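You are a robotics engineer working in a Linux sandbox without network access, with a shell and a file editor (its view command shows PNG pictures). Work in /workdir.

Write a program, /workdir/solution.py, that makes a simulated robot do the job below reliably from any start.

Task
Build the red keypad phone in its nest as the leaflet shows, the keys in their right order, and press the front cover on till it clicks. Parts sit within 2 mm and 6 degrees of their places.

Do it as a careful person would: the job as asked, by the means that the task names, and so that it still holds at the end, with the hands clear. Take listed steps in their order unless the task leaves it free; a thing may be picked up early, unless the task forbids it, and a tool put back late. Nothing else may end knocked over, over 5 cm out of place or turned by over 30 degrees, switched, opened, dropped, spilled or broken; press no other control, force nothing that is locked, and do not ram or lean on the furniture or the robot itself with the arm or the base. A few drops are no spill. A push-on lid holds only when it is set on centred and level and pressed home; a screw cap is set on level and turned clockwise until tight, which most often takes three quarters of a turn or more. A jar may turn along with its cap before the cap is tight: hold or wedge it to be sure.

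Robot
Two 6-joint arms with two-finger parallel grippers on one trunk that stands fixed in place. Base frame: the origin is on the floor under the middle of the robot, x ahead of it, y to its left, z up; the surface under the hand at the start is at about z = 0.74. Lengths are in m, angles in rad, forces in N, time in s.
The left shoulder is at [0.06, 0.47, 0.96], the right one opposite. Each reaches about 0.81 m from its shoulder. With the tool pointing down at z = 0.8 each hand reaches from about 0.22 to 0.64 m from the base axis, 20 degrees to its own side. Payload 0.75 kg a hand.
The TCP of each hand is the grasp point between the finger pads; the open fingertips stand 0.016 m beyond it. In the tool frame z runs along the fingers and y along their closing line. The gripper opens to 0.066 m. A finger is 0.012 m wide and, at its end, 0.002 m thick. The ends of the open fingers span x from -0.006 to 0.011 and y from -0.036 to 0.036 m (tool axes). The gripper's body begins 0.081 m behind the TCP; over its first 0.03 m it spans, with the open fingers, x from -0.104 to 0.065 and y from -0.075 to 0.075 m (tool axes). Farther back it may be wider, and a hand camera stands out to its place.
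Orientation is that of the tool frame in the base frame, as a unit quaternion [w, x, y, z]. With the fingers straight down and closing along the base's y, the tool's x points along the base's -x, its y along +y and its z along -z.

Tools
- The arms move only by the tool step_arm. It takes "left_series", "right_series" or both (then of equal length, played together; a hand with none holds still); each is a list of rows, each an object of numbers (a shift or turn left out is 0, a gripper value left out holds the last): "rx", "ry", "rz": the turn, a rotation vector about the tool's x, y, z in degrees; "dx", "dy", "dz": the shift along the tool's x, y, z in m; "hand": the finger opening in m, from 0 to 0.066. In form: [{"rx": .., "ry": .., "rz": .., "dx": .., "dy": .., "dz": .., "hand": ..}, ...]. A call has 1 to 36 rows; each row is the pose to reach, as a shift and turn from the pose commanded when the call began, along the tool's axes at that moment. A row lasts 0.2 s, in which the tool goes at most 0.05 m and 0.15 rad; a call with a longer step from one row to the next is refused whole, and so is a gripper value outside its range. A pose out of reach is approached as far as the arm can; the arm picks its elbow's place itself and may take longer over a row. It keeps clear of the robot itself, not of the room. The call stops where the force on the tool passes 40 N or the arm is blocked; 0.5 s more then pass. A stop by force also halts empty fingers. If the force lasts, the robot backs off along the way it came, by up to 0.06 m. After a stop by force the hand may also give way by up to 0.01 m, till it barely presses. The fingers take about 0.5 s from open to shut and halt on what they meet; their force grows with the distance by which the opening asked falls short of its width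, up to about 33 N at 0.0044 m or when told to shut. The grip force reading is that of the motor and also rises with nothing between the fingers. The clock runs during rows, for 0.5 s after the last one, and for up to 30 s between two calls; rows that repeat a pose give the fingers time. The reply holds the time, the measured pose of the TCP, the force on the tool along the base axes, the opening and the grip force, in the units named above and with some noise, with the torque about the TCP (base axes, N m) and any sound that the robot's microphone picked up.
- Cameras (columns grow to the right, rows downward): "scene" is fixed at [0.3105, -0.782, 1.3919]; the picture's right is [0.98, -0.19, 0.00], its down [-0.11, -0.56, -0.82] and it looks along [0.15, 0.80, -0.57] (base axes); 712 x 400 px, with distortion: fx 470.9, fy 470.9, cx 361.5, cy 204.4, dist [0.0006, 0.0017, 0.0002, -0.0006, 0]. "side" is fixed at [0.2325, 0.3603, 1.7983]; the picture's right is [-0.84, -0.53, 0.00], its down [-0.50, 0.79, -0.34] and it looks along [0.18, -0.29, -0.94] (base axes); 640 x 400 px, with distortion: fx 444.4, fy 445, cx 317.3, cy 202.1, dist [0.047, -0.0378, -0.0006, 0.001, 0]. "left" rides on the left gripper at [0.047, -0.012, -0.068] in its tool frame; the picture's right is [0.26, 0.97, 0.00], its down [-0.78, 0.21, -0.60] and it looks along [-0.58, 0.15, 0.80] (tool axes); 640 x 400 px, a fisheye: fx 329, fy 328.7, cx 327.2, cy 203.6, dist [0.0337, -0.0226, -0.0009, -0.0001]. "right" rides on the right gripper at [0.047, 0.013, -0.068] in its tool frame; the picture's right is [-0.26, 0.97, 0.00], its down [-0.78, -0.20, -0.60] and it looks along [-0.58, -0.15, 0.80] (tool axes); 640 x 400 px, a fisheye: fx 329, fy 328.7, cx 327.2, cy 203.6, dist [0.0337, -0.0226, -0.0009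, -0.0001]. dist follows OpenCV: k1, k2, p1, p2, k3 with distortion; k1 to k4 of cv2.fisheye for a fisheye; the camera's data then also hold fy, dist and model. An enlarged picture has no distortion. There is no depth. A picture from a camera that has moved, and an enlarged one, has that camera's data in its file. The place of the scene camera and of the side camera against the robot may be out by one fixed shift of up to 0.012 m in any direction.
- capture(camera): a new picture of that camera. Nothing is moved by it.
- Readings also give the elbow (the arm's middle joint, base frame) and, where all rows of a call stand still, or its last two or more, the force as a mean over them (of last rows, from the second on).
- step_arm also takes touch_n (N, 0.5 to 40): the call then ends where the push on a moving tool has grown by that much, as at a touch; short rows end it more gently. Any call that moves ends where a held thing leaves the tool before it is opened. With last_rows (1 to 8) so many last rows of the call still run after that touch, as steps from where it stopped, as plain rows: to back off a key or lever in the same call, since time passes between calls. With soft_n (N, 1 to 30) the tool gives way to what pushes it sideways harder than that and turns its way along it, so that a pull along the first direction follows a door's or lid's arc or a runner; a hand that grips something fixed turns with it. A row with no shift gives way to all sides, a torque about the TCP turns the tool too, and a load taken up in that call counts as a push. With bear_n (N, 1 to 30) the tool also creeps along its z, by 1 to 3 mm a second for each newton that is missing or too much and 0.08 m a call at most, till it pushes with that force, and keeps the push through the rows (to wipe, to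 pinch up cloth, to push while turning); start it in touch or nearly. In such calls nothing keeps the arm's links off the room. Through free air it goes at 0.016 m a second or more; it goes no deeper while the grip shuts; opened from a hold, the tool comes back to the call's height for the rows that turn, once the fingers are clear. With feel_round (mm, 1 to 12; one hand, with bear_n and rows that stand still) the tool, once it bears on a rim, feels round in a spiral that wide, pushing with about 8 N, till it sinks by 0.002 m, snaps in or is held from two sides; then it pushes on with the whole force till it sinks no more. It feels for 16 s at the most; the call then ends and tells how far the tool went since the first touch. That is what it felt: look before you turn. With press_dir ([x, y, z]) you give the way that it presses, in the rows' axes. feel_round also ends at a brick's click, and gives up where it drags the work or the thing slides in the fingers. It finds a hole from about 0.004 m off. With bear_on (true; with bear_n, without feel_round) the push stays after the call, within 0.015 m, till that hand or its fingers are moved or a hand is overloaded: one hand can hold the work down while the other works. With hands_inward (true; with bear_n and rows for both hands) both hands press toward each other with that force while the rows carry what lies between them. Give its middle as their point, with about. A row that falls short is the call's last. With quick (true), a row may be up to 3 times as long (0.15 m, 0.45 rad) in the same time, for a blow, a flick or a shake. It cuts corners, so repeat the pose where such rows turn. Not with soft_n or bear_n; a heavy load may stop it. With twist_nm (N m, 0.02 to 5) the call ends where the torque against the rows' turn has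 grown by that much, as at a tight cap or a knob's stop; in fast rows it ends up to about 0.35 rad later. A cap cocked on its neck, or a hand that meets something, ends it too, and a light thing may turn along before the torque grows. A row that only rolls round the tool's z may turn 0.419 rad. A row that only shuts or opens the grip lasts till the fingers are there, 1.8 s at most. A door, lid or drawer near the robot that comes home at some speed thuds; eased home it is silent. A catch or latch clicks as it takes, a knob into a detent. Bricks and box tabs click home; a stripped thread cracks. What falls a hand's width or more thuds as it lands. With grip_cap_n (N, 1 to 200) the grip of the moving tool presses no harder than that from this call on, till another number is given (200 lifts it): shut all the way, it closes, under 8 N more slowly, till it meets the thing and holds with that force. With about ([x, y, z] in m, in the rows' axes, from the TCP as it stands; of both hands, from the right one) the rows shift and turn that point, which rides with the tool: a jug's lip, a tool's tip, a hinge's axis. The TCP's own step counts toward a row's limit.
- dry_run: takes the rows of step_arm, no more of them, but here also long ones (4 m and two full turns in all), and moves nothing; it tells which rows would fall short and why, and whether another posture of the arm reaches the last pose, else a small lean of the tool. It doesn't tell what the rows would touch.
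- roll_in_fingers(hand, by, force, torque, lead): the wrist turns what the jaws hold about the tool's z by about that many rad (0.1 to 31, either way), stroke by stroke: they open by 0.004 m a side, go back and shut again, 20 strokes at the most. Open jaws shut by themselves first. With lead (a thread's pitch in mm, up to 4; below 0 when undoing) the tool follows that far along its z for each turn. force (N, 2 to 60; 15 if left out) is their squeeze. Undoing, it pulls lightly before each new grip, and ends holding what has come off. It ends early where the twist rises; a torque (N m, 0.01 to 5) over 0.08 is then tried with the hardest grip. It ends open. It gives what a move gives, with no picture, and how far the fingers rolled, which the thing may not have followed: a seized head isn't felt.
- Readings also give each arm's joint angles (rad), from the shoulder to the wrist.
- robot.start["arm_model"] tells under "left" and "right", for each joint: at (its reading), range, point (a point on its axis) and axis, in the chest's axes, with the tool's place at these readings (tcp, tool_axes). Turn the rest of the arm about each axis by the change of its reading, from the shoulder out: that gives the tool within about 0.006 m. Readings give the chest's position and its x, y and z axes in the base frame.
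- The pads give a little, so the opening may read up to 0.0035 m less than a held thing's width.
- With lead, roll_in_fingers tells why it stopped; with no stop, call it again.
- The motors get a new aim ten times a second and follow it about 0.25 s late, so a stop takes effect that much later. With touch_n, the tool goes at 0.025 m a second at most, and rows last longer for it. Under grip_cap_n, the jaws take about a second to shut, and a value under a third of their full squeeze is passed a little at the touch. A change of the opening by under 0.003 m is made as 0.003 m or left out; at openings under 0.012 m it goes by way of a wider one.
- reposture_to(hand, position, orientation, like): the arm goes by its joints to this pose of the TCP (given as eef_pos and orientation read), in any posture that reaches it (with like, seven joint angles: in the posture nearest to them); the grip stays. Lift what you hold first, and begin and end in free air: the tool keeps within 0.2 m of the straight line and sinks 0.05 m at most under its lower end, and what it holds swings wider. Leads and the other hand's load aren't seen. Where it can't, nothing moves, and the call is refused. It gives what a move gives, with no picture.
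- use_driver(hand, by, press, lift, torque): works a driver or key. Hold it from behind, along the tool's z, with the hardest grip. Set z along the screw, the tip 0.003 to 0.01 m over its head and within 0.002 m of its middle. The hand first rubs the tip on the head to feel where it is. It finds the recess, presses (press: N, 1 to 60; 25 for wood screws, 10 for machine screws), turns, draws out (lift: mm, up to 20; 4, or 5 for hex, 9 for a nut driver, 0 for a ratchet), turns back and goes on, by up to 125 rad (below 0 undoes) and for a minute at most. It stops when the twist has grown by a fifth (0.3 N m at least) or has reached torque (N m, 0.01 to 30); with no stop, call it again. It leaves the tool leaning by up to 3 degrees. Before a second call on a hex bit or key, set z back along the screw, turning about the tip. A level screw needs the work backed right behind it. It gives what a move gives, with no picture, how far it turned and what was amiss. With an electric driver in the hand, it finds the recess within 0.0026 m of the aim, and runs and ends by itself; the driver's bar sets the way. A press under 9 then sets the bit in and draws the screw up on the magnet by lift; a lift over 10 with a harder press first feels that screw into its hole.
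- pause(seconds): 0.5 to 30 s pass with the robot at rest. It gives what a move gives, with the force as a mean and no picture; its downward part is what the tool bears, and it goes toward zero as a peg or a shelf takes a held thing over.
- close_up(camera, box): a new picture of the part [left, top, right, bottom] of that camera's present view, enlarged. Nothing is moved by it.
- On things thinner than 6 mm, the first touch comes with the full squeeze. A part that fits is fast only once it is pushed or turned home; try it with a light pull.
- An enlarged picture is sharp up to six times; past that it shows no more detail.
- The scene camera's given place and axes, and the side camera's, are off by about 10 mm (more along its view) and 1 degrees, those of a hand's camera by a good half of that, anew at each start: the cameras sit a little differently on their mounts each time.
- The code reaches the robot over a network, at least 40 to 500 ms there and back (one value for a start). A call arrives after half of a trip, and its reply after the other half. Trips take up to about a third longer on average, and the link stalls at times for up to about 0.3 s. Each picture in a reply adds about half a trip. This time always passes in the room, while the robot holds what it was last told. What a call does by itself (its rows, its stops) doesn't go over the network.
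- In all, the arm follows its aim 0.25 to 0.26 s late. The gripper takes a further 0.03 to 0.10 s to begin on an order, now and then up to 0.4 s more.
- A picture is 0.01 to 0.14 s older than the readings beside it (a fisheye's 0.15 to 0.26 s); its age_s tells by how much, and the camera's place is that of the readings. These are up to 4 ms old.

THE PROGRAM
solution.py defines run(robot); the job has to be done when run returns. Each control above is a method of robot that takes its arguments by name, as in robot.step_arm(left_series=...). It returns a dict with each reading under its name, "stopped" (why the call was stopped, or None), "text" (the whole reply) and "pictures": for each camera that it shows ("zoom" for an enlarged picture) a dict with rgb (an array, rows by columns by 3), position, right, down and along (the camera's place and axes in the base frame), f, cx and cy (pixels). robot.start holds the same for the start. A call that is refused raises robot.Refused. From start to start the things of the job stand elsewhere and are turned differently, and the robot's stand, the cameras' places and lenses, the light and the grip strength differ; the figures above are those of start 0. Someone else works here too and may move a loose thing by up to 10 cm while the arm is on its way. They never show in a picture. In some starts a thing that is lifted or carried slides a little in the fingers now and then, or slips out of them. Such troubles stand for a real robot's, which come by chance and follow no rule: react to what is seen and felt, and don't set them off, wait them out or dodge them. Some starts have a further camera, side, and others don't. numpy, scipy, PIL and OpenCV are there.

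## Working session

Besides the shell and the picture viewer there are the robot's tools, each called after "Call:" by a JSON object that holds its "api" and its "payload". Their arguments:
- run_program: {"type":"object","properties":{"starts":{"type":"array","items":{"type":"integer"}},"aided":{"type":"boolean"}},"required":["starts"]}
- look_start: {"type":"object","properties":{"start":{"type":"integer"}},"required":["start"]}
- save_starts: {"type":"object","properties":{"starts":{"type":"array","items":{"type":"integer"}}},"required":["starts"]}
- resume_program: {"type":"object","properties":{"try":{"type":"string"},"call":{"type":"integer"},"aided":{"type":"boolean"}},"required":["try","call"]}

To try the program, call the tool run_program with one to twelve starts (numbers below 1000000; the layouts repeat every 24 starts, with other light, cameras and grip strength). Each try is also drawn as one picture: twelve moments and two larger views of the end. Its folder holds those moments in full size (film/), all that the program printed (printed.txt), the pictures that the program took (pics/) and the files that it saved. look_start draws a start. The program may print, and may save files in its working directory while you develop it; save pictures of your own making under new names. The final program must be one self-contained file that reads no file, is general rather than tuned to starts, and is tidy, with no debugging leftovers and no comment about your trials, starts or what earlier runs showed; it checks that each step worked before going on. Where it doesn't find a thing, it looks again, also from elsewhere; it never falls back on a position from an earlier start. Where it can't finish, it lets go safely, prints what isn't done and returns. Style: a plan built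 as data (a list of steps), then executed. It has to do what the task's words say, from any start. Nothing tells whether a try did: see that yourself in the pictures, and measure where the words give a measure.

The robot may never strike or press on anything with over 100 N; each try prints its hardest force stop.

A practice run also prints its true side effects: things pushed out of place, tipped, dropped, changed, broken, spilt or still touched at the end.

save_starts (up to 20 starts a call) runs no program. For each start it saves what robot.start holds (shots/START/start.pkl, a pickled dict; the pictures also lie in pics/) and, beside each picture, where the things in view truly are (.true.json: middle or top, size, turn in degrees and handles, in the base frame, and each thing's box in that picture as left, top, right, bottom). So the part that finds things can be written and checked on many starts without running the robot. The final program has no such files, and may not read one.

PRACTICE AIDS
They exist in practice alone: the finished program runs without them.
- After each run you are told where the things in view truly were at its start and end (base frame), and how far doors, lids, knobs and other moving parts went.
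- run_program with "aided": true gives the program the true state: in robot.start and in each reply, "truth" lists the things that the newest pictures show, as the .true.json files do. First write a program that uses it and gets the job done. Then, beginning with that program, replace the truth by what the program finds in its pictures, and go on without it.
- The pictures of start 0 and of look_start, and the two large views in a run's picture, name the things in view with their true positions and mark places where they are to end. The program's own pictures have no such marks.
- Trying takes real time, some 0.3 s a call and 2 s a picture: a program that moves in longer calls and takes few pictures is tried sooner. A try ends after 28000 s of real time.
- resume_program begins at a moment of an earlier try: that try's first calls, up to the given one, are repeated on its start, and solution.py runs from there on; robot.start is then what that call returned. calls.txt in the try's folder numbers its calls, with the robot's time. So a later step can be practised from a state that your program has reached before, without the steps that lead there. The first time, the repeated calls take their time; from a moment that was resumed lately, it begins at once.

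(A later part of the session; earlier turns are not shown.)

```bash
cd /workdir/dev; cat hook.py cap.py lr.sh build.sh; cat x12.py
```

```text
# ---- dev hooks
import pickle,os,time,traceback,sys,copy
np.set_printoptions(linewidth=220,suppress=True,precision=1)
META=[]; SEEN=[]; LOGF=open('log.txt','w'); G=dict(calls=0,t=0,truth={},sounds=[])
TRUE={'red back shell':'back shell','white battery':'battery','ringer speaker':'speaker','vibration motor':'motor','motor':'motor','earpiece':'earpiece','keypad board':'board','key frame':'key frame','small display':'display','red front cover':'front cover','call key row':'call row','key row one to three':'row 123','key row four to six':'row 456','key row seven to nine':'row 789','star key row':'row *0#'}
def log(*a): print('%4d %6.1f'%(G['calls'],G['t']),*a,file=LOGF,flush=True)
def dump(name,x): pickle.dump(x,open(name,'wb'))
def P(p): return '[%.1f %.1f %.1f|y%.1f t%.1f]'%(*(p[:3,3]*1e3),yaw_of(p)/DEG,tilt_of(p)/DEG)
def D(a,b):
    d=difference(a,b); return '(%.2f %.2f %.2f|%.1f %.1f %.1f)'%(*(d[:3]*1e3),*(d[3:]/DEG))
class Proxy:
    def __init__(s,r): s.r=r; s.start=r.start; s.Refused=r.Refused
    def __getattr__(s,n):
        f=getattr(s.r,n)
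        def g(**k):
            x=f(**k); G['calls']+=1; G['t']=x.get('time',G['t'])
            if x.get('truth'): G['truth']=x['truth']
            extra={a:b for a,b in x.items() if 'joints allow' not in a and 'cx and cy' not in a and not a.startswith(('left_','right_','chest')) and a not in('time','text','pictures','truth','stopped','stops so far')}
            if extra or x.get('stopped'): log('   !!',n,x.get('stopped'),str(extra)[:300])
            return x
        return g
def truth(name):
    T=G['truth']
    for t in (T if isinstance(T,list) else []):
        if TRUE.get(t.get('name'))==name: return 'T[%.0f %.0f %.0f|y%.0f t%.0f]'%(t['centre'][0]*1e3,t['centre'][1]*1e3,t['foot_top_z'][0]*1e3,t['yaw'],t['tilt'])
_photo=Arm.photo
def photo(self,*a,**k):
    p=_photo(self,*a,**k); p.number=len(META); G['pic']=p.number
    META.append(dict(side=self.side,focal=p.focal,centre=p.centre,camera=p.camera,read=self.read_joints,opening=self.opening,tool=self.tool,time=self.reply['time'],by=sys._getframe(1).f_code.co_name,truth=G['truth']))
    dump('meta.pkl',META); return p
Arm.photo=photo
def wrap(cls,name,after=None,before=None):
    f=getattr(cls,name)
    def g(self,*a,**k):
        if before: before(self,*a,**k)
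        c,t=G['calls'],time.process_time()
        try: r=f(self,*a,**k)
        except Trouble as e:
            if not getattr(e,'told',0): log('  TROUBLE in',name,type(e).__name__,e,'pic',G.get('pic')); e.told=1
            raise
        G['n'],G['cpu']=G['calls']-c,time.process_time()-t
        if after: after(self,r,*a,**k)
        return r
    setattr(cls,name,g)
def note(name,p): SEEN.append((G.get('pic'),name,p)); dump('seen.pkl',SEEN)
def mv(m):
    h=m.grasp.hold
    return '%s%s%s c%.1f w%.0f o%.0f lean%.0f tip%s'%(m.arm.side[0],'L' if m.grasp.ledge else '' if m.grasp.square is None else '~','>seat' if m.to_seat else '>'+face_up(m.target),m.cost,m.grasp.width*1e3,m.opening*1e3,np.degrees(np.arcsin(h[2,0])),carry(h,TIP)*1e3)+' tool tilt %.0f'%(180-tilt_of(m.target@h)/DEG)+' '+P(m.target)
def cal_after(w,r,side):
    c=w.calibration; n=c.numbers; k=12*list(w.arms).index(side)
    log('cal',side,'off',n[k:k+6]/DEG,'mount',n[k+6:k+9]*1e3,n[k+9:k+12]/DEG,'nest',P(c.nest),'res',np.sqrt((c.misses(n)[30:].reshape(-1,6)**2).mean(1)))
wrap(Workplace,'calibrate',cal_after)
wrap(Workplace,'survey',lambda w,r:log('survey pic',G['pic'],'cpu %.0f missing'%G['cpu'],[n for n in SEATS if n not in w.loose and n not in w.seated]))
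def insp(w,r,name,guess):
    s=w.loose[name][0] if r else guess
    note(name,s.pose); log(' inspect',name,r,'pic',G['pic'],P(s.pose),'%.2f'%s.score,'off '+D(w.seat_of(name),s.pose)+' ps %.2f %.2f'%(G['ps'],G['ss']) if np.linalg.norm((w.seat_of(name)-s.pose)[:3,3])<0.03 else '','cpu %.1f'%G['cpu'],truth(name))
wrap(Workplace,'inspect',insp)
wrap(Workplace,'look_round',lambda w,r,name,c:log(' look_round',name,len(r)))
wrap(Planner,'best_move',lambda s,r,*a,**k:log(' plan',mv(r) if r.arm else 'none>drag c99 w0 o0 lean0 tip[0 0 0]','cpu %.1f'%G['cpu']))
wrap(Planner,'move_as_held',lambda s,r,*a:log(' as held',mv(r),'room %.1f'%(s.finger_room(r.grasp,shifted(r.target,UP*s.rise*r.to_seat))*1e3)))
def sight(h,r,g): note(h.name,r.pose); log('  see pic',G['pic'],P(r.pose),'%.2f'%r.score,'d',D(g.pose,r.pose),truth(h.name) or '')
wrap(Handling,'sight',sight)
def mh(h,r,pic,holds,slips,*x):
    p=h.arm.tool@h.held.pose; G['hd']=np.abs(difference(holds[0],h.held.pose)/np.repeat([0.1*MM,0.2*DEG],3)).max()>1 and 'MOVED'+D(holds[0],h.held.pose) or ''
    if not x: note(h.name,p); log('  see pic',G['pic'],P(p),'%.2f'%h.held.score,'d',D(holds[0],h.held.pose),truth(h.name) or '')
wrap(Handling,'measure_hold',mh)
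def sup(h,r):
    s=h.place.seat_of(h.name); p=h.arm.tool@h.held.pose; note(h.name,p); log('  phone pic',G['pic'],D(s,r@s),'%.2f %.2f'%(G.get('ps',0),G.get('ss',0)),'part off',D(r@s,p),'h%.2f'%h.held.score,G['hd'],truth(h.name) or '')
wrap(Handling,'sight_phone',sup)
_fit=fit
def fit(pic,shape,*a,**k):
    r=_fit(pic,shape,*a,**k)
    if shape.size[1]>0.16: G['ps']=r.score; G['ss']=0
    elif a and a[0].covariance is SUPPORT_DOUBT: G['ss']=r.score
    return r
_rev=Workplace.review
def review(w,*a):
    b=set(w.seated); _rev(w,*a)
    if b-set(w.seated): log(' STRUCK OFF',b-set(w.seated))
Workplace.review=review
wrap(Arm,'settle',lambda a,r,*x,**k:log('  settle n',G['n'],'miss',r*np.repeat([1e3,1/DEG],3)))
wrap(Arm,'land',lambda a,r,g,p,*x:log('  land short %.1f'%(r*1e3),'miss',a.miss(g,p.mean(0))*np.repeat([1e3,1/DEG],3),'q',a.joints[1:3]/DEG))
wrap(Arm,'grip',lambda a,r,o,*x,**k:log('  grip %.1f -> %.1f'%(o*1e3,a.opening*1e3),'F',a.reply[a.side+'_grasp_force']))
for n in('pick','put_on_table','put_in_seat','recover'): wrap(Handling,n,None,lambda h,*a,n=n:log(' >',n))
wrap(Handling,'advance');wrap(Handling,'move')
wrap(Arm,'push',lambda a,r,j,p,f:log('  push',np.round(f,1),'F',a.reply[a.side+'_force'],'sunk',a.miss(tool_at(a.side,j),p)*np.repeat([1e3,1/DEG],3),'clicks',a.clicks))
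wrap(Workplace,'note_seated',lambda w,r,n:log(' SEATED',n))
_carry_out=carry_out
def save_state(place,tag):
    keep=[(a,a.robot) for a in place.arms.values()]; over=place.overviews; place.overviews=[]
    for a,_ in keep: a.robot=None
    def plain(o):
        if isinstance(o,np.ndarray): return o
        if isinstance(o,dict): return {k:plain(v) for k,v in o.items()}
        if isinstance(o,(list,tuple)): return type(o)(plain(v) for v in o)
        if isinstance(o,Arm): return ('ARM',o.side)
        if isinstance(o,Estimate): return ('EST',o.pose,o.covariance,o.score)
        return o
    t=place.table; c=place.calibration
    S=dict(calls=G['calls'],place={k:plain(v) for k,v in vars(place).items() if k not in('table','arms','calibration','robot','phone')},
      table=dict(height=t.height,bare=np.packbits(t.bare),seen=np.packbits(t.seen),leaflet=t.leaflet[::4,::4]),cal={k:plain(v) for k,v in vars(c).items() if k!='arms'},
      arms={s:{k:v for k,v in vars(a).items() if k not in('robot','table','lens','reply')} for s,a in place.arms.items()},lens={s:{k:v for k,v in a.lens.items() if k!='rgb'} for s,a in place.arms.items()})
    dump('state_%s.pkl'%tag,S); place.overviews=over
    for a,r in keep: a.robot=r
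def load_state(robot,path):
    S=pickle.load(open(path,'rb')); G['calls']=S['calls']
    robot.start=dict(robot.start); robot.start['pictures']={s:dict(l,rgb=np.zeros((400,640,3),np.uint8)) for s,l in S['lens'].items()}
    if 'left_eef_pos' not in robot.start or 'right_eef_pos' not in robot.start: robot.start.update({k:v for k,v in robot.pause(seconds=0.5).items() if k!='pictures'})
    w=Workplace(robot)
    def back(o):
        if isinstance(o,tuple) and len(o) and isinstance(o[0],str) and o[0]=='ARM': return w.arms[o[1]]
        if isinstance(o,tuple) and len(o) and isinstance(o[0],str) and o[0]=='EST': return Estimate(*o[1:])
        if isinstance(o,dict): return {k:back(v) for k,v in o.items()}
        if isinstance(o,(list,tuple)): return type(o)(back(v) for v in o)
        return o
    vars(w).update(back(S['place'])); vars(w.calibration).update(back(S['cal']))
    for s,a in w.arms.items(): vars(a).update(S['arms'][s])
    w.seated=list(w.seated)
    t=w.table; t.height=S['table']['height']
    for k in('bare','seen'): setattr(t,k,np.unpackbits(S['table'][k])[:t.bare.size].reshape(t.bare.shape)>0)
    t.once_bare=t.bare.copy(); t.leaflet=np.repeat(np.repeat(S['table']['leaflet'],4,0),4,1); t.nest=t.footprint(NEST,w.nest); t.furnish(w.loose_things())
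    return w
def carry_out(place,step):
    k=PLAN.index(step)
    if k>=G.get('last',99): raise Trouble('last')
    if k!=G.get('k'):
        if not os.path.exists('state_%d.pkl'%k): save_state(place,k)
        log('=====',k,step.part,'(resume at call %d)'%G['calls']); G['k']=k
    _carry_out(place,step)
_run=run
def run(robot):
    try: _run(Proxy(robot))
    except Exception: log(traceback.format_exc()); print(traceback.format_exc()[-600:])
    log('END cpu %.0f'%time.process_time())
CALLF=open('calls.log','w')
_play=Arm.play
def play(self,aims,opening=None,**k):
    try: _play(self,aims,opening,**k)
    finally:
        r=self.reply; print('%4d %6.1f %s %-8s n%d'%(G['calls'],G['t'],self.side[0],sys._getframe(1).f_code.co_name,len(aims)),'aim',np.round(aims[-1]/DEG,2).tolist(),'r-a',np.round((self.read_joints-aims[-1])/DEG,2).tolist(),'tip',np.round(carry(self.tool,TIP)*1e3,1).tolist(),'F',r[self.side+'_force'],file=CALLF,flush=True)
        if G.get('text'): print(r['text'],file=CALLF)
Arm.play=play
def resume(path,last=99):
    def run(robot):
        robot=Proxy(robot)
        try:
            w=load_state(robot,'/workdir/runs/'+path)
            G['last']=last; work(w)
        except Trouble as e: log('STOP',e)
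        except Exception: log(traceback.format_exc()); print(traceback.format_exc()[-300:])
        log('END cpu %.0f'%time.process_time())
    return run
_photo2=Arm.photo
def photo(self,*a,**k):
    if G['t']>CAP: log('TIME CAP'); raise RuntimeError('time cap')
    return _photo2(self,*a,**k)
Arm.photo=photo
CAP=2500
#!/bin/bash
# lr.sh RUN fromcall tocall : log lines by call number
awk -v a=$2 -v b=$3 '$1+0>=a && $1+0<=b' ../runs/$1/log.txt | sed -e 's/^ *\([0-9]*\) *[0-9.]* */\1 /' -e 's/  */ /g' -e 's/ pic / /' -e 's/ cpu [0-9.]*//' -e 's/ tt .*\] / /' | cut -c1-${4:-170}
#!/bin/bash
cat /workdir/src/*.py "$@" > /workdir/solution.py
LUCK=np.random.default_rng(int.from_bytes(os.urandom(4),'little')); MODE={'force':None}
TODO=[str(LUCK.choice(['drop','table'])),str(LUCK.choice(['pocket','fall']))]
_stag=Planner.stagings.func
def stagings(pl):
    if not hasattr(pl,'_st'):
        if MODE['force'] in('pocket','table'):
            spots=[pl.seat[:3,3]] if MODE['force']=='pocket' else pl.place.table.open_spots(0.04,STAGING_NEAR+LUCK.uniform(-0.03,0.08,2),pl.others)
            pl._st=sorted([(5+LUCK.uniform(0,3),resting(pl.shape,about_z(y*DEG)@FACES[f],s)) for s in spots for y in range(0,360,30) for f in('near side','far side')],key=lambda o:o[0])
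        else: pl._st=_stag(pl)
    return pl._st
Planner.stagings=property(stagings)
_mh=Handling.measure_hold
def measure_hold(h,pic,holds,slips,*x):
    if MODE['force']=='drop' or (MODE['force']=='fall' and x):
        if x: h.arm.slide(shifted(h.arm.tool,UP*0.02+np.append(LUCK.uniform(-0.006,0.006,2),0)))
        MODE['force']=None; h.arm.grip(0.02); h.arm.grip(0.0)
    return _mh(h,pic,holds,slips,*x)
Handling.measure_hold=measure_hold
_move=Handling.move
def move(h,seen,may_seat=True):
    if h.name=='motor' and TODO and tilt_of(seen.pose)<15*DEG and not h.place.is_on_nest(middle_of('motor',seen)):
        MODE['force']=TODO.pop(0); log(' FORCED',MODE['force']); h.place.blamed['motor'][:]=h.place.blamed['motor'][:1]; h.place.surveys=min(h.place.surveys,1)
        try: _move(h,seen,MODE['force'] in('drop','fall'))
        finally: MODE['force']=None
        h.place.blamed['motor'][:]=[(x,0.0) for x,_ in h.place.blamed['motor'][:1]]
    else: _move(h,seen,may_seat)
Handling.move=move
```

```bash
cd /workdir/dev; ./lr.sh 045_start74 236 560 150 | grep -v -E 'settle|grip|land' | head -130
```

```text
236 inspect motor True 61 [348.7 18.2 740.3|y-30.2 t2.8] 0.78 T[353 16 740|y63 t0]
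236 FORCED fall
236 plan l>seat c5.6 w10 o20 lean30 tip[1.7 3. 4.5] tool tilt 30 [565.3 17.8 751.7|y-89.1 t0.0]
236 > pick
239 see 62 [348.4 17.9 740.2|y-29.9 t3.0] 0.97 d (-0.09 -0.33 -0.11|0.2 -0.0 0.3) T[353 16 740|y63 t0]
246 see 63 [347.7 17.7 766.8|y-29.7 t2.8] 0.98 d (0.03 -0.19 -0.03|0.0 0.0 -0.0) T[352 16 766|y60 t1]
246 as held l>seat c2.2 w9 o66 lean30 tip[1.4 2.7 4.7] tool tilt 30 [565.3 17.8 751.7|y-89.1 t0.0] room 1.9
246 > put_in_seat
253 TROUBLE in measure_hold Lost the motor is not in the fingers 64
253 > recover
263 inspect motor True 66 [581.3 41.1 756.5|y-88.9 t177.8] 0.92 off (-23.09 16.32 4.71|-178.1 -0.2 1.6) ps 0.65 0.65 T[585 36 752|y-64 t180]
263 plan l>far side c47.9 w10 o17 lean45 tip[ 0. -2.8 1. ] tool tilt 30 [347.9 18.8 746.8|y120.0 t105.0]
263 > pick
266 see 67 [581.3 41.2 756.3|y-89.1 t179.0] 0.81 d (-0.08 0.01 0.12|-1.1 0.5 0.1) T[585 36 752|y-64 t180]
289 TROUBLE in pick Trouble the fingers do not get down beside the motor 67
289 > recover
298 inspect motor True 69 [581.5 41.3 756.5|y-88.9 t179.3] 0.92 off (-23.22 16.50 4.76|-179.2 -0.3 -0.2) ps 0.75 0.76 T[586 36 752|y-64 t180]
298 plan l>far side c49.4 w10 o20 lean-45 tip[ 0. -2.9 0.2] tool tilt 30 [347.9 18.8 746.8|y120.0 t105.0]
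298 > pick
302 see 70 [581.6 41.1 756.5|y-88.8 t179.3] 0.99 d (0.13 -0.13 -0.01|-0.0 0.0 -0.2) T[586 36 752|y-64 t180]
325 TROUBLE in pick Trouble the fingers do not get down beside the motor 70
325 > recover
334 inspect motor True 72 [581.5 41.3 756.5|y-89.1 t178.7] 0.92 off (-23.22 16.53 4.70|-178.9 -0.0 -1.1) ps 0.73 0.76 T[586 36 752|y-64 t180]
334 plan l>far side c53.2 w10 o20 lean-40 tip[ 0. -3.1 0.5] tool tilt 35 [347.9 18.8 746.8|y120.0 t105.0]
334 > pick
338 see 73 [581.7 41.1 756.5|y-89.0 t178.7] 0.98 d (0.13 -0.21 -0.01|0.0 -0.0 -0.1) T[586 36 752|y-64 t180]
361 TROUBLE in pick Trouble the fingers do not get down beside the motor 73
361 > recover
370 inspect motor True 75 [581.6 41.2 756.4|y-89.2 t178.6] 0.93 off (-23.20 16.66 4.66|-178.8 0.1 -1.0) ps 0.75 0.76 T[586 36 752|y-64 t180]
370 plan r~>far side c54.1 w10 o20 lean49 tip[-1.4 -2.4 -0.1] tool tilt 37 [352.1 18.8 746.8|y-120.0 t105.0]
370 > pick
375 see 76 [581.7 40.6 756.0|y-89.1 t179.2] 0.80 d (0.63 -0.08 0.39|-0.5 -0.2 -0.1) T[586 36 752|y-64 t180]
392 see 77 [579.4 42.3 784.9|y-89.1 t179.4] 0.10 d (-0.01 -0.08 -0.24|-0.0 0.0 0.0) T[583 38 780|y-64 t179]
392 as held r>far side c41.0 w10 o66 lean50 tip[-1.4 -2.4 0.3] tool tilt 37 [352.1 18.8 746.8|y-120.0 t105.0] room -3.0
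392 > put_on_table
407 inspect motor False 79 [352.4 18.3 749.0|y-120.0 t105.3] 0.10 T[360 46 738|y-91 t92]
416 look_round motor 2
422 inspect motor True 84 [358.6 47.6 746.0|y-95.7 t98.7] 0.48 T[360 46 738|y-91 t92]
422 plan l>top c17.8 w10 o20 lean65 tip[-0. -1.6 2.5] tool tilt 35 [390.6 41.1 743.2|y-30.0 t30.0]
422 > pick
425 TROUBLE in sight Lost the motor is not where it was 85
425 > recover
433 inspect motor True 87 [354.4 48.1 744.6|y90.1 t78.9] 0.70 T[360 46 738|y-91 t92]
433 plan l>top c16.0 w10 o20 lean65 tip[-0. -1.6 2.5] tool tilt 35 [350.6 11.1 743.2|y-30.0 t30.0]
433 > pick
436 see 88 [354.4 48.1 744.6|y90.1 t78.9] 0.70 d (0.00 0.00 0.00|0.0 0.0 0.0) T[360 46 738|y-91 t92]
445 see 89 [354.6 48.0 773.1|y90.0 t78.6] 0.46 d (0.01 0.59 -0.25|-0.3 -0.0 -0.0) T[361 46 766|y-91 t92]
445 as held l>top c14.7 w10 o66 lean65 tip[-0. -2.2 3.4] tool tilt 35 [350.6 11.1 743.2|y-30.0 t30.0] room 0.9
445 > put_on_table
459 inspect motor True 91 [352.9 14.0 745.8|y-30.4 t178.7] 0.86 T[356 10 739|y-172 t140]
459 plan l~>near side c43.9 w10 o20 lean-27 tip[-0. 0. 2.3] tool tilt 48 [367.9 48.8 746.8|y-60.0 t105.0]
459 > pick
462 see 92 [352.9 14.0 745.8|y-30.3 t178.8] 0.98 d (0.07 0.05 0.06|0.1 0.0 -0.1) T[356 10 739|y-172 t140]
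472 see 93 [353.3 15.3 773.9|y-30.3 t179.1] 0.80 d (-0.06 -0.03 -0.02|-0.0 -0.0 -0.0) T[357 13 768|y-166 t180]
472 as held l>near side c41.0 w10 o66 lean-26 tip[ 0.1 -0.6 2. ] tool tilt 49 [367.9 48.8 746.8|y-60.0 t105.0] room 1.7
472 > put_on_table
485 inspect motor True 95 [365.3 46.8 745.7|y120.1 t94.5] 0.52 T[372 46 738|y121 t92]
485 plan l>top c17.4 w10 o20 lean-60 tip[ 0. -2.5 2.5] tool tilt 30 [350.6 11.1 743.2|y-30.0 t30.0]
485 > pick
488 see 96 [365.2 46.9 745.7|y120.1 t94.3] 0.58 d (0.18 -0.03 0.01|-0.2 -0.1 -0.0) T[372 46 738|y121 t92]
496 see 97 [366.1 47.3 771.4|y120.7 t94.0] 0.50 d (0.00 -0.30 0.10|-0.0 0.7 -0.0) T[373 46 764|y121 t92]
496 as held l>top c15.6 w9 o66 lean-60 tip[-0. -0.6 3.6] tool tilt 30 [350.6 11.1 743.2|y-30.0 t30.0] room 2.3
496 > put_on_table
510 inspect motor True 99 [352.7 12.6 740.6|y-30.0 t2.7] 0.81 T[357 10 740|y-67 t0]
510 plan l>seat c5.2 w10 o20 lean35 tip[1.7 2.9 4.9] tool tilt 35 [565.3 17.8 751.7|y-89.1 t0.0]
510 > pick
513 see 100 [352.4 12.2 740.4|y-29.6 t2.7] 0.98 d (0.01 -0.48 -0.18|0.0 -0.0 0.4) T[357 10 740|y-67 t0]
523 see 101 [352.0 12.2 767.1|y-29.6 t2.4] 0.97 d (0.35 0.44 -0.09|-0.1 0.1 0.0) T[356 10 766|y-70 t1]
523 as held l>seat c0.9 w9 o66 lean35 tip[1.3 2.4 5.4] tool tilt 35 [565.3 17.8 751.7|y-89.1 t0.0] room 2.1
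523 > put_in_seat
524 !! step_arm stopped in row 10 (left hand): the held thing left the tool; the commanded pose is now the measured one {'stopped in row 10 (left hand
524 TROUBLE in put_in_seat Stopped the left arm stopped: stopped in row 10 (left hand): the held thing left the tool; the commanded pose is now the me
524 > recover
535 inspect motor True 103 [437.5 3.8 739.8|y-64.7 t0.3] 0.94 T[441 1 740|y-101 t0]
535 TROUBLE in move Trouble the motor could not be seated 103
541 inspect motor True 105 [437.3 4.1 740.2|y-64.6 t0.7] 0.86 T[441 1 740|y-101 t0]
541 TROUBLE in move Trouble the motor could not be seated 105
547 inspect motor True 107 [437.4 4.2 740.1|y-64.4 t1.4] 0.88 T[441 1 740|y-101 t0]
547 TROUBLE in move Trouble the motor could not be seated 107
553 inspect motor True 109 [437.2 4.2 740.2|y-64.6 t1.3] 0.87 T[441 1 740|y-101 t0]
553 TROUBLE in move Trouble the motor could not be seated 109
559 inspect motor True 111 [437.2 4.0 740.5|y-65.0 t1.5] 0.89 T[441 1 740|y-101 t0]
559 TROUBLE in move Trouble the motor could not be seated 111
```

```bash
cd /workdir/dev; ./lr.sh 045_start83 186 810 130 | grep -v -E 'settle|grip|land|> p|> r' | head -110
```

```text
186 inspect motor True 51 [485.9 333.2 749.6|y-89.9 t1.4] 0.78 T[490 332 751|y-90 t0]
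186 FORCED table
186 plan l~>near side c20.3 w10 o20 lean40 tip[0. 3.2 5.2] tool tilt 50 [348.8 -42.2 745.2|y-30.0 t90.0]
189 see 52 [486.1 332.4 749.5|y-89.6 t1.3] 0.92 d (0.85 0.21 -0.08|0.2 -0.3 0.3) T[490 332 751|y-90 t0]
196 see 53 [484.3 332.1 778.1|y-89.4 t0.9] 0.95 d (0.28 0.48 0.06|-0.0 0.1 -0.0) T[488 332 780|y-89 t1]
196 as held l>near side c15.6 w9 o66 lean40 tip[-0.3 3.9 6.2] tool tilt 50 [348.8 -42.2 745.2|y-30.0 t90.0] room -3.4
212 inspect motor True 55 [354.7 -31.0 745.5|y-30.6 t177.3] 0.85 T[355 -37 743|y-30 t90]
212 plan l>near side c42.5 w10 o20 lean-25 tip[-0. 0. 2.4] tool tilt 50 [351.2 22.1 746.3|y150.0 t105.0]
217 see 56 [354.4 -31.4 745.4|y-30.5 t177.3] 0.98 d (-0.09 0.44 0.12|-0.0 0.0 -0.1) T[355 -37 743|y-30 t90]
225 see 57 [356.6 -31.6 771.2|y-30.6 t176.6] 0.64 d (-0.08 0.32 -0.01|-0.0 0.0 0.0) T[360 -31 766|y-36 t176]
225 as held l>near side c41.0 w10 o66 lean-25 tip[ 0.1 -0.5 1.7] tool tilt 50 [351.2 22.1 746.3|y150.0 t105.0] room 1.7
240 inspect motor False 59 [352.9 23.0 746.6|y149.9 t105.6] 0.64 T[357 24 739|y153 t92]
249 look_round motor 3
255 inspect motor True 64 [354.0 25.7 745.6|y-25.9 t96.4] 0.66 T[357 24 739|y153 t92]
255 plan r>top c17.9 w10 o20 lean70 tip[ 0. -1.2 2.5] tool tilt 40 [350.6 -21.1 742.7|y-150.0 t30.0]
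260 TROUBLE in sight Lost the motor is not where it was 65
271 inspect motor True 67 [351.9 21.6 745.2|y153.1 t80.0] 0.64 T[357 24 739|y153 t92]
271 plan l>top c14.6 w10 o20 lean-45 tip[ 0. -1.5 1.9] tool tilt 30 [370.3 -9.4 741.5|y-30.0 t15.0]
274 see 68 [352.1 22.0 745.0|y153.0 t80.1] 0.66 d (-0.04 -0.28 0.38|0.0 -0.1 -0.1) T[357 24 739|y153 t92]
283 see 69 [353.9 20.3 771.2|y152.4 t87.1] 0.67 d (-0.71 -0.17 -1.30|7.2 -0.6 0.2) T[358 23 765|y152 t92]
283 as held l>top c13.5 w9 o66 lean-52 tip[ 0.7 -0.3 3.5] tool tilt 37 [370.3 -9.4 741.5|y-30.0 t15.0] room 0.9
297 inspect motor True 71 [373.5 -9.1 745.6|y-29.8 t178.7] 0.86 T[377 -9 740|y-14 t167]
297 plan l~>near side c44.5 w10 o20 lean-25 tip[0. 0. 2.4] tool tilt 50 [351.2 22.1 746.3|y150.0 t105.0]
300 see 72 [373.5 -9.0 745.6|y-29.7 t178.7] 0.98 d (-0.04 -0.09 -0.01|-0.0 -0.0 -0.0) T[377 -9 740|y-14 t167]
309 see 73 [371.5 -6.9 769.5|y-29.9 t179.3] 0.68 d (-0.12 0.44 -0.01|-0.0 0.0 -0.0) T[375 -7 764|y-14 t180]
309 as held l>near side c40.9 w10 o66 lean-25 tip[ 0.1 -0. 1.7] tool tilt 50 [351.2 22.1 746.3|y150.0 t105.0] room 1.2
324 inspect motor False 75 [352.9 22.3 746.5|y150.1 t105.6] 0.68 T[357 22 738|y151 t92]
333 look_round motor 1
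341 inspect motor False 80 [380.0 -71.3 766.9|y-20.9 t89.8] 0.65 T[357 22 738|y151 t92]
349 inspect motor False 82 [352.9 22.3 746.5|y150.1 t105.6] 0.68 T[357 22 738|y151 t92]
427 survey 107 missing []
438 look_round motor 1
446 inspect motor False 112 [363.6 -114.7 756.3|y-95.4 t152.1] 0.64 T[357 22 738|y151 t92]
452 inspect motor False 114 [596.9 -76.5 760.0|y-136.2 t75.3] 0.64 T[357 22 738|y151 t92]
458 inspect motor False 116 [534.8 -220.0 757.9|y-21.0 t85.9] 0.55 T[357 22 738|y151 t92]
466 inspect motor True 118 [597.3 -23.3 748.9|y98.3 t95.5] 0.66 T[357 22 738|y151 t92]
466 plan r~>far side c42.9 w5 o25 lean0 tip[0.9 3.3 2.5] tool tilt 41 [378.8 -7.8 745.2|y30.0 t90.0]
471 TROUBLE in sight Lost the motor is not where it was 119
479 inspect motor True 121 [602.0 -26.9 752.2|y-81.6 t94.9] 0.72 T[357 22 738|y151 t92]
479 plan r~>top c20.2 w5 o25 lean-5 tip[0.1 1.2 2.2] tool tilt 35 [369.4 48.9 742.7|y150.0 t30.0]
482 TROUBLE in sight Lost the motor is not where it was 122
490 inspect motor False 124 [602.0 -26.9 752.2|y-81.6 t94.9] 0.72 T[357 22 738|y151 t92]
499 look_round motor 2
505 inspect motor False 129 [436.1 -82.1 765.1|y-145.8 t104.5] 0.63 T[357 22 738|y151 t92]
511 inspect motor False 131 [431.7 -44.2 763.7|y-171.5 t90.7] 0.63 T[357 22 738|y151 t92]
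517 inspect motor True 133 [602.5 -26.6 747.1|y-80.4 t89.4] 0.70 T[357 22 738|y151 t92]
517 plan r~>top c22.0 w5 o25 lean-0 tip[-1.5 4. 2.5] tool tilt 38 [381.1 -10.6 742.7|y-120.0 t30.0]
521 see 134 [599.9 -27.0 749.1|y-80.4 t99.3] 0.76 d (-0.04 1.94 2.66|10.0 -0.1 -0.5) T[357 22 738|y151 t92]
567 TROUBLE in measure_hold Lost the motor is not in the fingers 135
578 inspect motor False 137 [593.6 -28.0 743.1|y-80.7 t99.3] 0.76 T[357 22 738|y151 t92]
587 look_round motor 2
593 inspect motor False 142 [435.9 -86.7 765.2|y-175.2 t90.6] 0.64 T[357 22 738|y151 t92]
599 inspect motor False 144 [431.4 -49.2 762.7|y-172.2 t89.3] 0.62 T[357 22 738|y151 t92]
605 inspect motor True 146 [602.8 -25.8 747.3|y-80.7 t86.2] 0.71 T[357 22 738|y151 t92]
605 plan r~>top c24.7 w5 o32 lean9 tip[-1.7 4.5 2.1] tool tilt 40 [380.6 -10.3 741.5|y-120.0 t15.0]
608 TROUBLE in sight Lost the motor is not where it was 147
616 inspect motor False 149 [602.8 -25.8 747.3|y-80.7 t86.2] 0.71 T[357 22 738|y151 t92]
625 look_round motor 1
631 inspect motor False 154 [433.4 -78.7 759.8|y-139.5 t74.2] 0.84 T[357 22 738|y151 t92]
637 inspect motor False 156 [602.8 -25.8 747.3|y-80.7 t86.2] 0.71 T[357 22 738|y151 t92]
716 survey 181 missing []
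727 look_round motor 1
733 inspect motor True 186 [354.9 23.1 745.2|y-28.9 t96.7] 0.62 T[357 22 738|y151 t92]
733 plan r>top c18.0 w10 o20 lean70 tip[ 0. -1.2 2.5] tool tilt 40 [350.6 18.9 742.7|y-150.0 t30.0]
738 TROUBLE in sight Lost the motor is not where it was 187
748 inspect motor False 189 [354.9 23.1 745.2|y-28.9 t96.7] 0.62 T[357 22 738|y151 t92]
757 look_round motor 3
763 inspect motor True 194 [354.5 23.0 745.4|y-31.2 t96.4] 0.58 T[357 22 738|y151 t92]
763 TROUBLE in move Trouble the motor could not be seated 194
770 inspect motor False 196 [354.5 23.0 745.4|y-31.2 t96.4] 0.58 T[357 22 738|y151 t92]
779 look_round motor 3
785 inspect motor True 201 [354.7 23.4 745.8|y-29.0 t96.8] 0.58 T[357 22 738|y151 t92]
785 TROUBLE in move Trouble the motor could not be seated 201
792 inspect motor True 203 [352.4 18.9 744.9|y149.7 t83.1] 0.62 T[357 22 738|y151 t92]
792 TROUBLE in move Trouble the motor could not be seated 203
798 inspect motor True 205 [355.0 23.8 746.2|y-28.8 t95.8] 0.59 T[357 22 738|y151 t92]
798 TROUBLE in move Trouble the motor could not be seated 205
805 inspect motor True 207 [354.1 18.9 743.8|y148.1 t82.5] 0.50 T[357 22 738|y151 t92]
805 TROUBLE in move Trouble the motor could not be seated 207
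809 END
```

```bash
cd /workdir/dev; ./lr.sh 045_start76 570 640 150 | head -40; echo ...; ./lr.sh 045_start76 880 1030 150 | grep -v -E '> p|> r' | head -70; grep ===== ../runs/045_start76/log.txt
```

```text
571 see 120 [487.0 388.0 780.7|y-89.6 t0.5] 0.91 d (0.02 0.70 -0.27|0.1 -0.0 -0.1) T[492 381 783|y-90 t0]
571 as held l>seat c5.9 w14 o66 lean15 tip[-0. 2.2 3.4] tool tilt 23 [584.9 84.3 758.2|y-89.6 t7.9] room 2.8
571 > put_in_seat
575 phone 121 (-0.61 -0.10 0.36|0.3 -1.0 -0.2) 0.51 0.56 part off (0.90 0.22 9.27|7.9 1.2 0.2) h0.75 T[587 77 768|y-90 t8]
577 settle n 1 miss [ 0.1 0.2 0.8 -0.1 -0.1 0.1]
579 settle n 2 miss [0.1 0.6 0.4 0. 0. 0.1]
581 phone 122 (-0.97 -0.08 0.58|0.2 -0.9 -0.1) 0.52 0.51 part off (1.16 0.48 3.26|8.2 -0.2 -0.1) h0.78 T[587 77 762|y-90 t8]
588 !! step_arm stopped in row 1 (left hand): the held thing left the tool; the commanded pose is now the measured one {'stopped in row 1 (left hand)'
588 TROUBLE in settle Stopped the left arm stopped: stopped in row 1 (left hand): the held thing left the tool; the commanded pose is now the measured
588 > recover
589 grip 0.0 -> 0.0 F 22.0
590 grip 18.5 -> 18.0 F 0.0
599 inspect earpiece True 124 [585.0 84.5 758.2|y-89.6 t4.9] 0.94 off (-0.25 0.27 0.35|4.9 -0.7 0.0) ps 0.59 0.71 T[587 78 758|y-90 t0]
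599 SEATED earpiece
599 ===== 6 display (resume at call 599)
608 inspect display True 126 [608.3 -26.9 745.3|y-89.3 t21.0] 0.72 T[609 -34 740|y-90 t21]
608 plan r>top c17.6 w34 o41 lean30 tip[10.6 0. 3.8] tool tilt 30 [350.0 20.0 739.9|y-60.0 t0.0]
608 > pick
612 see 127 [608.2 -27.0 745.3|y-89.3 t21.2] 0.95 d (0.05 -0.06 0.09|0.2 0.2 -0.1) T[609 -34 740|y-90 t21]
614 settle n 1 miss [ 0.8 -0.2 -0.1 0.2 0. -0.2]
616 land short 0.7 miss [ 0.1 0.2 -0.7 0.7 -0.7 -0.1] q [66. 43.9]
617 grip 0.0 -> 33.1 F 15.5
620 see 128 [605.7 -27.3 772.1|y-89.3 t20.6] 0.86 d (-0.76 -0.02 0.24|-0.3 0.2 -0.2) T[607 -34 767|y-90 t20]
620 as held r>top c8.5 w34 o66 lean29 tip[11.3 0. 3.7] tool tilt 29 [350.0 20.0 739.9|y-60.0 t0.0] room 0.6
620 > put_on_table
622 settle n 0 miss [-0.4 0.1 0.5 0. 0.4 0.2]
623 land short 0.4 miss [-1.2 0.1 -0.4 0.4 0.2 0.2] q [52.1 71.4]
625 grip 38.4 -> 37.9 F 0.0
636 inspect display True 130 [350.7 21.1 740.8|y-60.3 t0.6] 0.81 T[353 15 740|y-60 t0]
636 plan l>seat c2.8 w42 o52 lean25 tip[0. 0.8 2.1] tool tilt 25 [559.3 84.1 757.9|y-89.6 t0.2]
636 > pick
639 see 131 [351.1 21.0 740.4|y-60.2 t0.4] 0.96 d (0.22 0.31 -0.41|0.2 -0.1 0.0) T[353 15 740|y-60 t0]
...
880 grip 45.6 -> 45.1 F 0.0
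888 inspect row 123 True 173 [521.0 83.8 759.8|y-89.5 t21.9] 0.70 off (0.04 1.66 1.81|22.0 0.7 -0.0) ps 0.54 0.61 T[522 78 758|y-89 t19]
888 plan l>seat c3.9 w41 o51 lean15 tip[0. 0. 4.5] tool tilt 15 [519.3 83.9 757.9|y-89.6 t0.2]
892 see 174 [521.3 85.2 763.3|y-87.7 t32.4] 0.54 d (-1.37 1.63 3.12|9.7 6.4 -1.3) T[522 78 758|y-89 t19]
892 TROUBLE in pick Lost the row 123 has moved 174
900 inspect row 123 True 176 [520.9 83.9 760.0|y-89.5 t21.4] 0.66 off (0.00 1.61 2.04|21.5 0.8 -0.0) ps 0.55 0.60 T[522 78 758|y-89 t19]
900 plan l>seat c3.9 w41 o51 lean15 tip[0. 0. 4.5] tool tilt 15 [519.3 83.9 757.9|y-89.6 t0.2]
904 see 177 [521.8 84.8 761.3|y-88.2 t33.3] 0.57 d (-0.96 1.32 0.85|11.5 4.2 -0.7) T[522 78 758|y-89 t19]
906 settle n 1 miss [ 0.2 0.2 1.1 0.2 -0.3 -0.2]
908 settle n 1 miss [ 0.7 0.2 0.3 0.1 -0.3 0.2]
909 grip 0.0 -> 43.9 F 11.6
909 TROUBLE in pick Trouble the fingers have missed the row 123 177
910 grip 49.2 -> 49.2 F 0.6
918 inspect row 123 True 179 [520.1 83.5 759.8|y-89.1 t17.6] 0.64 off (0.37 0.75 1.90|17.7 0.8 0.4) ps 0.49 0.58 T[522 79 758|y-89 t18]
918 plan l>seat c4.3 w9 o19 lean15 tip[ 0. -0. 4.5] tool tilt 15 [519.3 83.9 757.9|y-89.6 t0.2]
921 see 180 [519.6 85.1 760.1|y-88.3 t17.9] 0.84 d (-1.58 -0.34 0.38|0.3 -0.3 1.0) T[522 79 758|y-89 t18]
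922 settle n 0 miss [ 0.6 0.3 -2.5 0.1 -0.5 -0.2]
924 settle n 1 miss [-0.6 -0.1 0.4 -0. 0.2 0. ]
925 grip 0.0 -> 8.2 F 20.8
928 see 181 [522.2 84.6 791.9|y-86.8 t18.1] 0.55 d (0.19 0.29 0.21|-0.0 0.0 1.6) T[524 78 790|y-89 t22]
928 as held l>seat c3.0 w9 o66 lean15 tip[ 0.2 -0.3 3.9] tool tilt 15 [519.3 83.9 757.9|y-89.6 t0.2] room 0.2
932 phone 182 (-0.97 0.49 0.45|-0.2 -1.0 -0.0) 0.57 0.65 part off (1.47 0.24 11.73|0.8 -0.1 -1.7) h0.54 MOVED(-0.01 -0.41 0.04|0.1 -0.9 -1.7) T[523 77
935 settle n 2 miss [-0.1 -0.5 -0.9 -0. 0. -0.3]
942 settle n 7 miss [-0.4 -0.1 -0.9 0. 0.1 0.2]
944 phone 183 (-1.20 0.56 0.28|-0.8 -1.0 -0.0) 0.63 0.65 part off (0.24 0.04 5.12|0.7 -0.1 -0.3) h0.61 T[523 78 762|y-89 t3]
968 settle n 24 miss [ 0.3 0. 0.6 -0. -0.1 -0.2]
969 grip 13.5 -> 12.7 F 0.1
978 inspect row 123 True 185 [519.4 83.8 758.1|y-89.3 t3.5] 0.64 off (0.08 0.11 0.17|3.6 0.3 0.3) ps 0.57 0.62 T[522 78 758|y-90 t0]
978 SEATED row 123
978 ===== 10 row 456 (resume at call 978)
986 inspect row 456 True 187 [681.4 -126.1 739.5|y-101.2 t1.9] 0.65 T[682 -133 740|y-102 t0]
986 plan r~>top c17.8 w9 o23 lean33 tip[10.5 0.2 6. ] tool tilt 38 [350.0 20.0 739.9|y-120.0 t0.0]
989 see 188 [681.3 -126.1 739.4|y-101.3 t1.5] 0.78 d (0.04 -0.09 -0.13|-0.5 0.0 -0.1) T[682 -133 740|y-102 t0]
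991 settle n 0 miss [-0.1 0.1 -0.7 0. 0.1 0. ]
993 land short 3.8 miss [-1.8 0.2 -3.8 0. -0.1 0. ] q [64.4 48.6]
993 TROUBLE in pick Trouble the fingers do not get down beside the row 456 188
1001 inspect row 456 True 190 [681.5 -126.2 739.5|y-101.2 t1.8] 0.63 T[682 -133 740|y-102 t0]
1001 plan r~>top c20.8 w9 o25 lean-42 tip[10.8 0.3 5.8] tool tilt 43 [350.0 20.0 739.9|y-60.0 t0.0]
1004 see 191 [681.2 -126.4 739.3|y-100.9 t1.1] 0.77 d (0.25 -0.27 -0.23|-0.7 0.3 0.3) T[682 -133 740|y-102 t0]
1006 settle n 0 miss [ 0.5 0.9 -0.9 0.1 0.3 -0.2]
1008 land short 0.1 miss [-0.7 4.3 -0.1 0.2 -0.2 0.3] q [66.3 47.3]
1009 grip 0.0 -> 8.4 F 15.3
1012 see 192 [682.3 -134.2 760.6|y-120.4 t27.0] 0.66 d (3.17 -0.01 -3.34|1.8 -24.8 0.6) T[686 -134 767|y-118 t12]
1012 as held r>top c13.0 w9 o66 lean-67 tip[10.8 0.1 5.1] tool tilt 39 [348.5 20.0 749.5|y180.0 t27.9] room 15.3
1015 settle n 0 miss [ 0.7 -0.2 -0.9 -0.2 -0. 0.1]
1016 land short -4.6 miss [ 2.7 1.5 4.6 1. -0.7 0.1] q [50.5 75.8]
1018 grip 13.7 -> 13.2 F 0.0
1029 inspect row 456 True 194 [353.6 19.6 741.1|y178.3 t0.4] 0.69 T[356 14 740|y178 t0]
1029 plan l>seat c1.2 w41 o51 lean15 tip[0. 0. 3.] tool tilt 15 [508.3 83.8 758.0|y-89.6 t0.2]
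 141  285.0 ===== 0 back shell (resume at call 141)
 203  430.7 ===== 1 motor (resume at call 203)
 440  977.5 ===== 2 speaker (resume at call 440)
 477 1042.2 ===== 3 battery (resume at call 477)
 518 1123.1 ===== 4 board (resume at call 518)
 556 1196.3 ===== 5 earpiece (resume at call 556)
 599 1265.9 ===== 6 display (resume at call 599)
 668 1408.0 ===== 7 key frame (resume at call 668)
 703 1469.2 ===== 8 call row (resume at call 703)
 786 1623.4 ===== 9 row 123 (resume at call 786)
 978 1955.3 ===== 10 row 456 (resume at call 978)
1102 2185.1 ===== 11 row 789 (resume at call 1102)
1194 2351.6 ===== 12 row *0# (resume at call 1194)
```

```bash
cd /workdir/dev; ./lr.sh 045_start79 495 560 150 | head -40; cat r2.py | head -40
```

```text
501 inspect battery True 137 [519.5 31.5 750.1|y-89.3 t0.4] 0.80 off (0.05 -0.03 -0.45|0.3 0.3 0.0) ps 0.53 0.62 T[517 28 751|y-90 t0]
501 SEATED battery
501 ===== 4 board (resume at call 501)
507 inspect board True 139 [588.4 311.8 747.0|y-95.6 t17.6] 0.71 T[589 306 740|y-96 t17]
507 plan lL>seat c8.6 w10 o17 lean-25 tip[-16.5 14.5 3.3] tool tilt 25 [537.5 31.8 756.3|y-89.4 t0.1]
507 > pick
510 see 140 [588.3 312.0 747.0|y-95.6 t17.6] 0.76 d (-0.10 -0.07 -0.04|-0.2 0.0 -0.0) T[589 306 740|y-96 t17]
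512 settle n 1 miss [ 0.3 -0.5 -0.2 -0. 0.2 0.1]
513 land short -1.3 miss [ 1. -0.7 1.3 -0.4 -0.7 0.1] q [45.2 78.7]
514 grip 0.0 -> 0.0 F 25.8
514 TROUBLE in pick Trouble the fingers have missed the board 140
514 > recover
515 grip 5.3 -> 5.9 F 0.0
523 inspect board True 142 [587.6 314.9 747.2|y-89.4 t18.0] 0.71 T[588 309 740|y-90 t18]
523 plan lL>seat c9.2 w38 o45 lean45 tip[-16.6 27. 4.7] tool tilt 45 [537.5 31.8 756.3|y-89.4 t0.1]
523 > pick
526 see 143 [587.6 315.0 747.6|y-89.5 t18.0] 0.68 d (-0.26 -0.01 0.31|0.2 -0.0 -0.0) T[588 309 740|y-90 t18]
528 settle n 1 miss [ 0.9 0.1 -0.2 -0.3 -0.1 0.1]
529 land short -1.1 miss [ 0.5 -1.1 1.1 -0.5 -0.6 0.2] q [56.9 57.9]
530 grip 0.0 -> 37.2 F 12.0
533 see 144 [586.0 316.3 774.7|y-89.3 t17.7] 0.28 d (0.34 0.50 -0.05|0.2 -0.6 0.6) T[587 309 778|y-90 t0]
533 as held l>top c17.4 w38 o66 lean44 tip[-16.9 26.7 2. ] tool tilt 32 [350.1 20.1 744.5|y-120.0 t11.5] room 6.7
533 > put_on_table
535 settle n 0 miss [-0.5 0.1 0.4 -0. 0.5 -0.1]
536 land short -3.4 miss [-0.6 -1.3 3.4 -0.8 -0. -0. ] q [51.9 72.5]
538 grip 42.5 -> 42.3 F 0.1
546 inspect board True 146 [349.7 21.7 740.2|y-120.2 t0.2] 0.72 T[347 20 740|y-121 t0]
546 plan lL>seat c10.2 w46 o49 lean35 tip[-0. 14.5 4.1] tool tilt 35 [537.5 31.8 756.3|y-89.4 t0.1]
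546 > pick
550 see 147 [349.9 21.4 740.4|y-120.1 t0.2] 0.79 d (0.21 0.34 0.21|0.3 -0.3 0.0) T[347 20 740|y-121 t0]
556 settle n 4 miss [ 0. 0.6 -0.5 0.1 0. -0. ]
557 land short 0.0 miss [ 0.9 0.8 -0. -0.6 -0.3 0.4] q [41. 98.2]
558 grip 0.0 -> 45.1 F 12.1
from lib import *
R=sorted(sum((pickle.load(open(f,'rb')) for f in glob.glob('/tmp/r1_*.pkl')),[]),key=lambda r:r[:2]); C={}
for run,i,near,on,T,sure,p,score,cpu,was in R:
    kind='absent' if not near else 'up' if T[4]<35 else 'rim' if T[4]<130 else 'down'; mid=carry(p,SHAPES['motor'].middle)*1e3
    good=sure>0 and abs(tilt_of(p)/DEG-T[4])<17 and np.hypot(*(mid[:2]-T[:2]))<12
    res='rejected' if sure<=0 else 'good' if good else 'WRONG'
    C.setdefault((kind,'nest' if on else 'table',res),[]).append('%s:%d%s'%(run[2:].replace('_start','/'),i,'' if res=='rejected' else '(%.2f%s)'%(sure,'' if good else ' t%.0f/%.0f'%(tilt_of(p)/DEG,T[4]))))
for k in sorted(C): print(k,len(C[k]),' '.join(C[k]) if (k[0],k[2]) not in(('absent','rejected'),('up','good')) else '')
print('cpu',np.mean([r[8] for r in R]))
```

```bash
cd /workdir/dev; ls ../runs | grep ^040; export OMP_NUM_THREADS=1 OPENBLAS_NUM_THREADS=1; python r2.py | cut -c1-600; cat ed.py
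```

```text
040_start185
040_start36
040_start37
040_start38
040_start39
040_start40
040_start42
040_start43
040_start44
040_start45
040_start46
040_start47
('absent', 'nest', 'rejected') 2 
('absent', 'table', 'WRONG') 4 4/10:63(0.28 t91/180) 4/10:65(0.13 t96/180) 4/2:80(0.28 t94/92) 4/9:71(0.14 t98/92)
('absent', 'table', 'good') 1 4/8:73(0.34)
('absent', 'table', 'rejected') 29 
('down', 'nest', 'good') 6 3/52:97(0.90) 3/60:96(0.79) 3/60:99(0.49) 3/60:104(0.84) 3/60:106(0.55) 3/60:138(0.81)
('down', 'table', 'good') 2 3/51:145(0.75) 3/56:77(0.88)
('rim', 'nest', 'good') 13 3/50:65(0.63) 3/50:72(0.60) 3/50:107(0.60) 3/50:110(0.51) 3/50:115(0.62) 3/50:118(0.48) 3/50:123(0.69) 3/51:90(0.61) 3/51:97(0.50) 3/51:136(0.65) 3/58:73(0.65) 3/58:78(0.69) 3/58:80(0.62)
('rim', 'nest', 'rejected') 2 3/50:126 3/50:131
('rim', 'table', 'good') 20 3/49:72(0.25) 3/49:77(0.60) 3/49:109(0.38) 3/51:154(0.46) 3/52:101(0.42) 3/52:106(0.68) 3/56:81(0.35) 3/56:86(0.65) 3/56:88(0.33) 3/60:142(0.50) 3/60:145(0.43) 3/70:70(0.60) 3/70:105(0.48) 4/11:78(0.34) 4/11:113(0.59) 4/2:85(0.39) 4/2:119(0.64) 4/7:66(0.28) 4/7:100(0.25) 4/9:69(0.51)
('rim', 'table', 'rejected') 6 3/51:149 3/70:103 4/11:73 4/11:80 4/2:75 4/7:61
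('up', 'nest', 'good') 4 
('up', 'table', 'good') 24 
('up', 'table', 'rejected') 1 4/8:78
cpu 6.536746715350879
def sub(path,old,new,n=1):
    path='/workdir/src/'+[f for f in __import__('os').listdir('/workdir/src') if f.startswith(str(path))][0]
    s=open(path).read(); assert s.count(old)>=1,(path,old); open(path,'w').write(s.replace(old,new) if n==0 else s.replace(old,new,n))
def between(path,a,b,new):
    path='/workdir/src/'+[f for f in __import__('os').listdir('/workdir/src') if f.startswith(str(path))][0]
    s=open(path).read(); i=s.index(a); j=s.index(b,i) if b else len(s); open(path,'w').write(s[:i]+new+s[j:])
```

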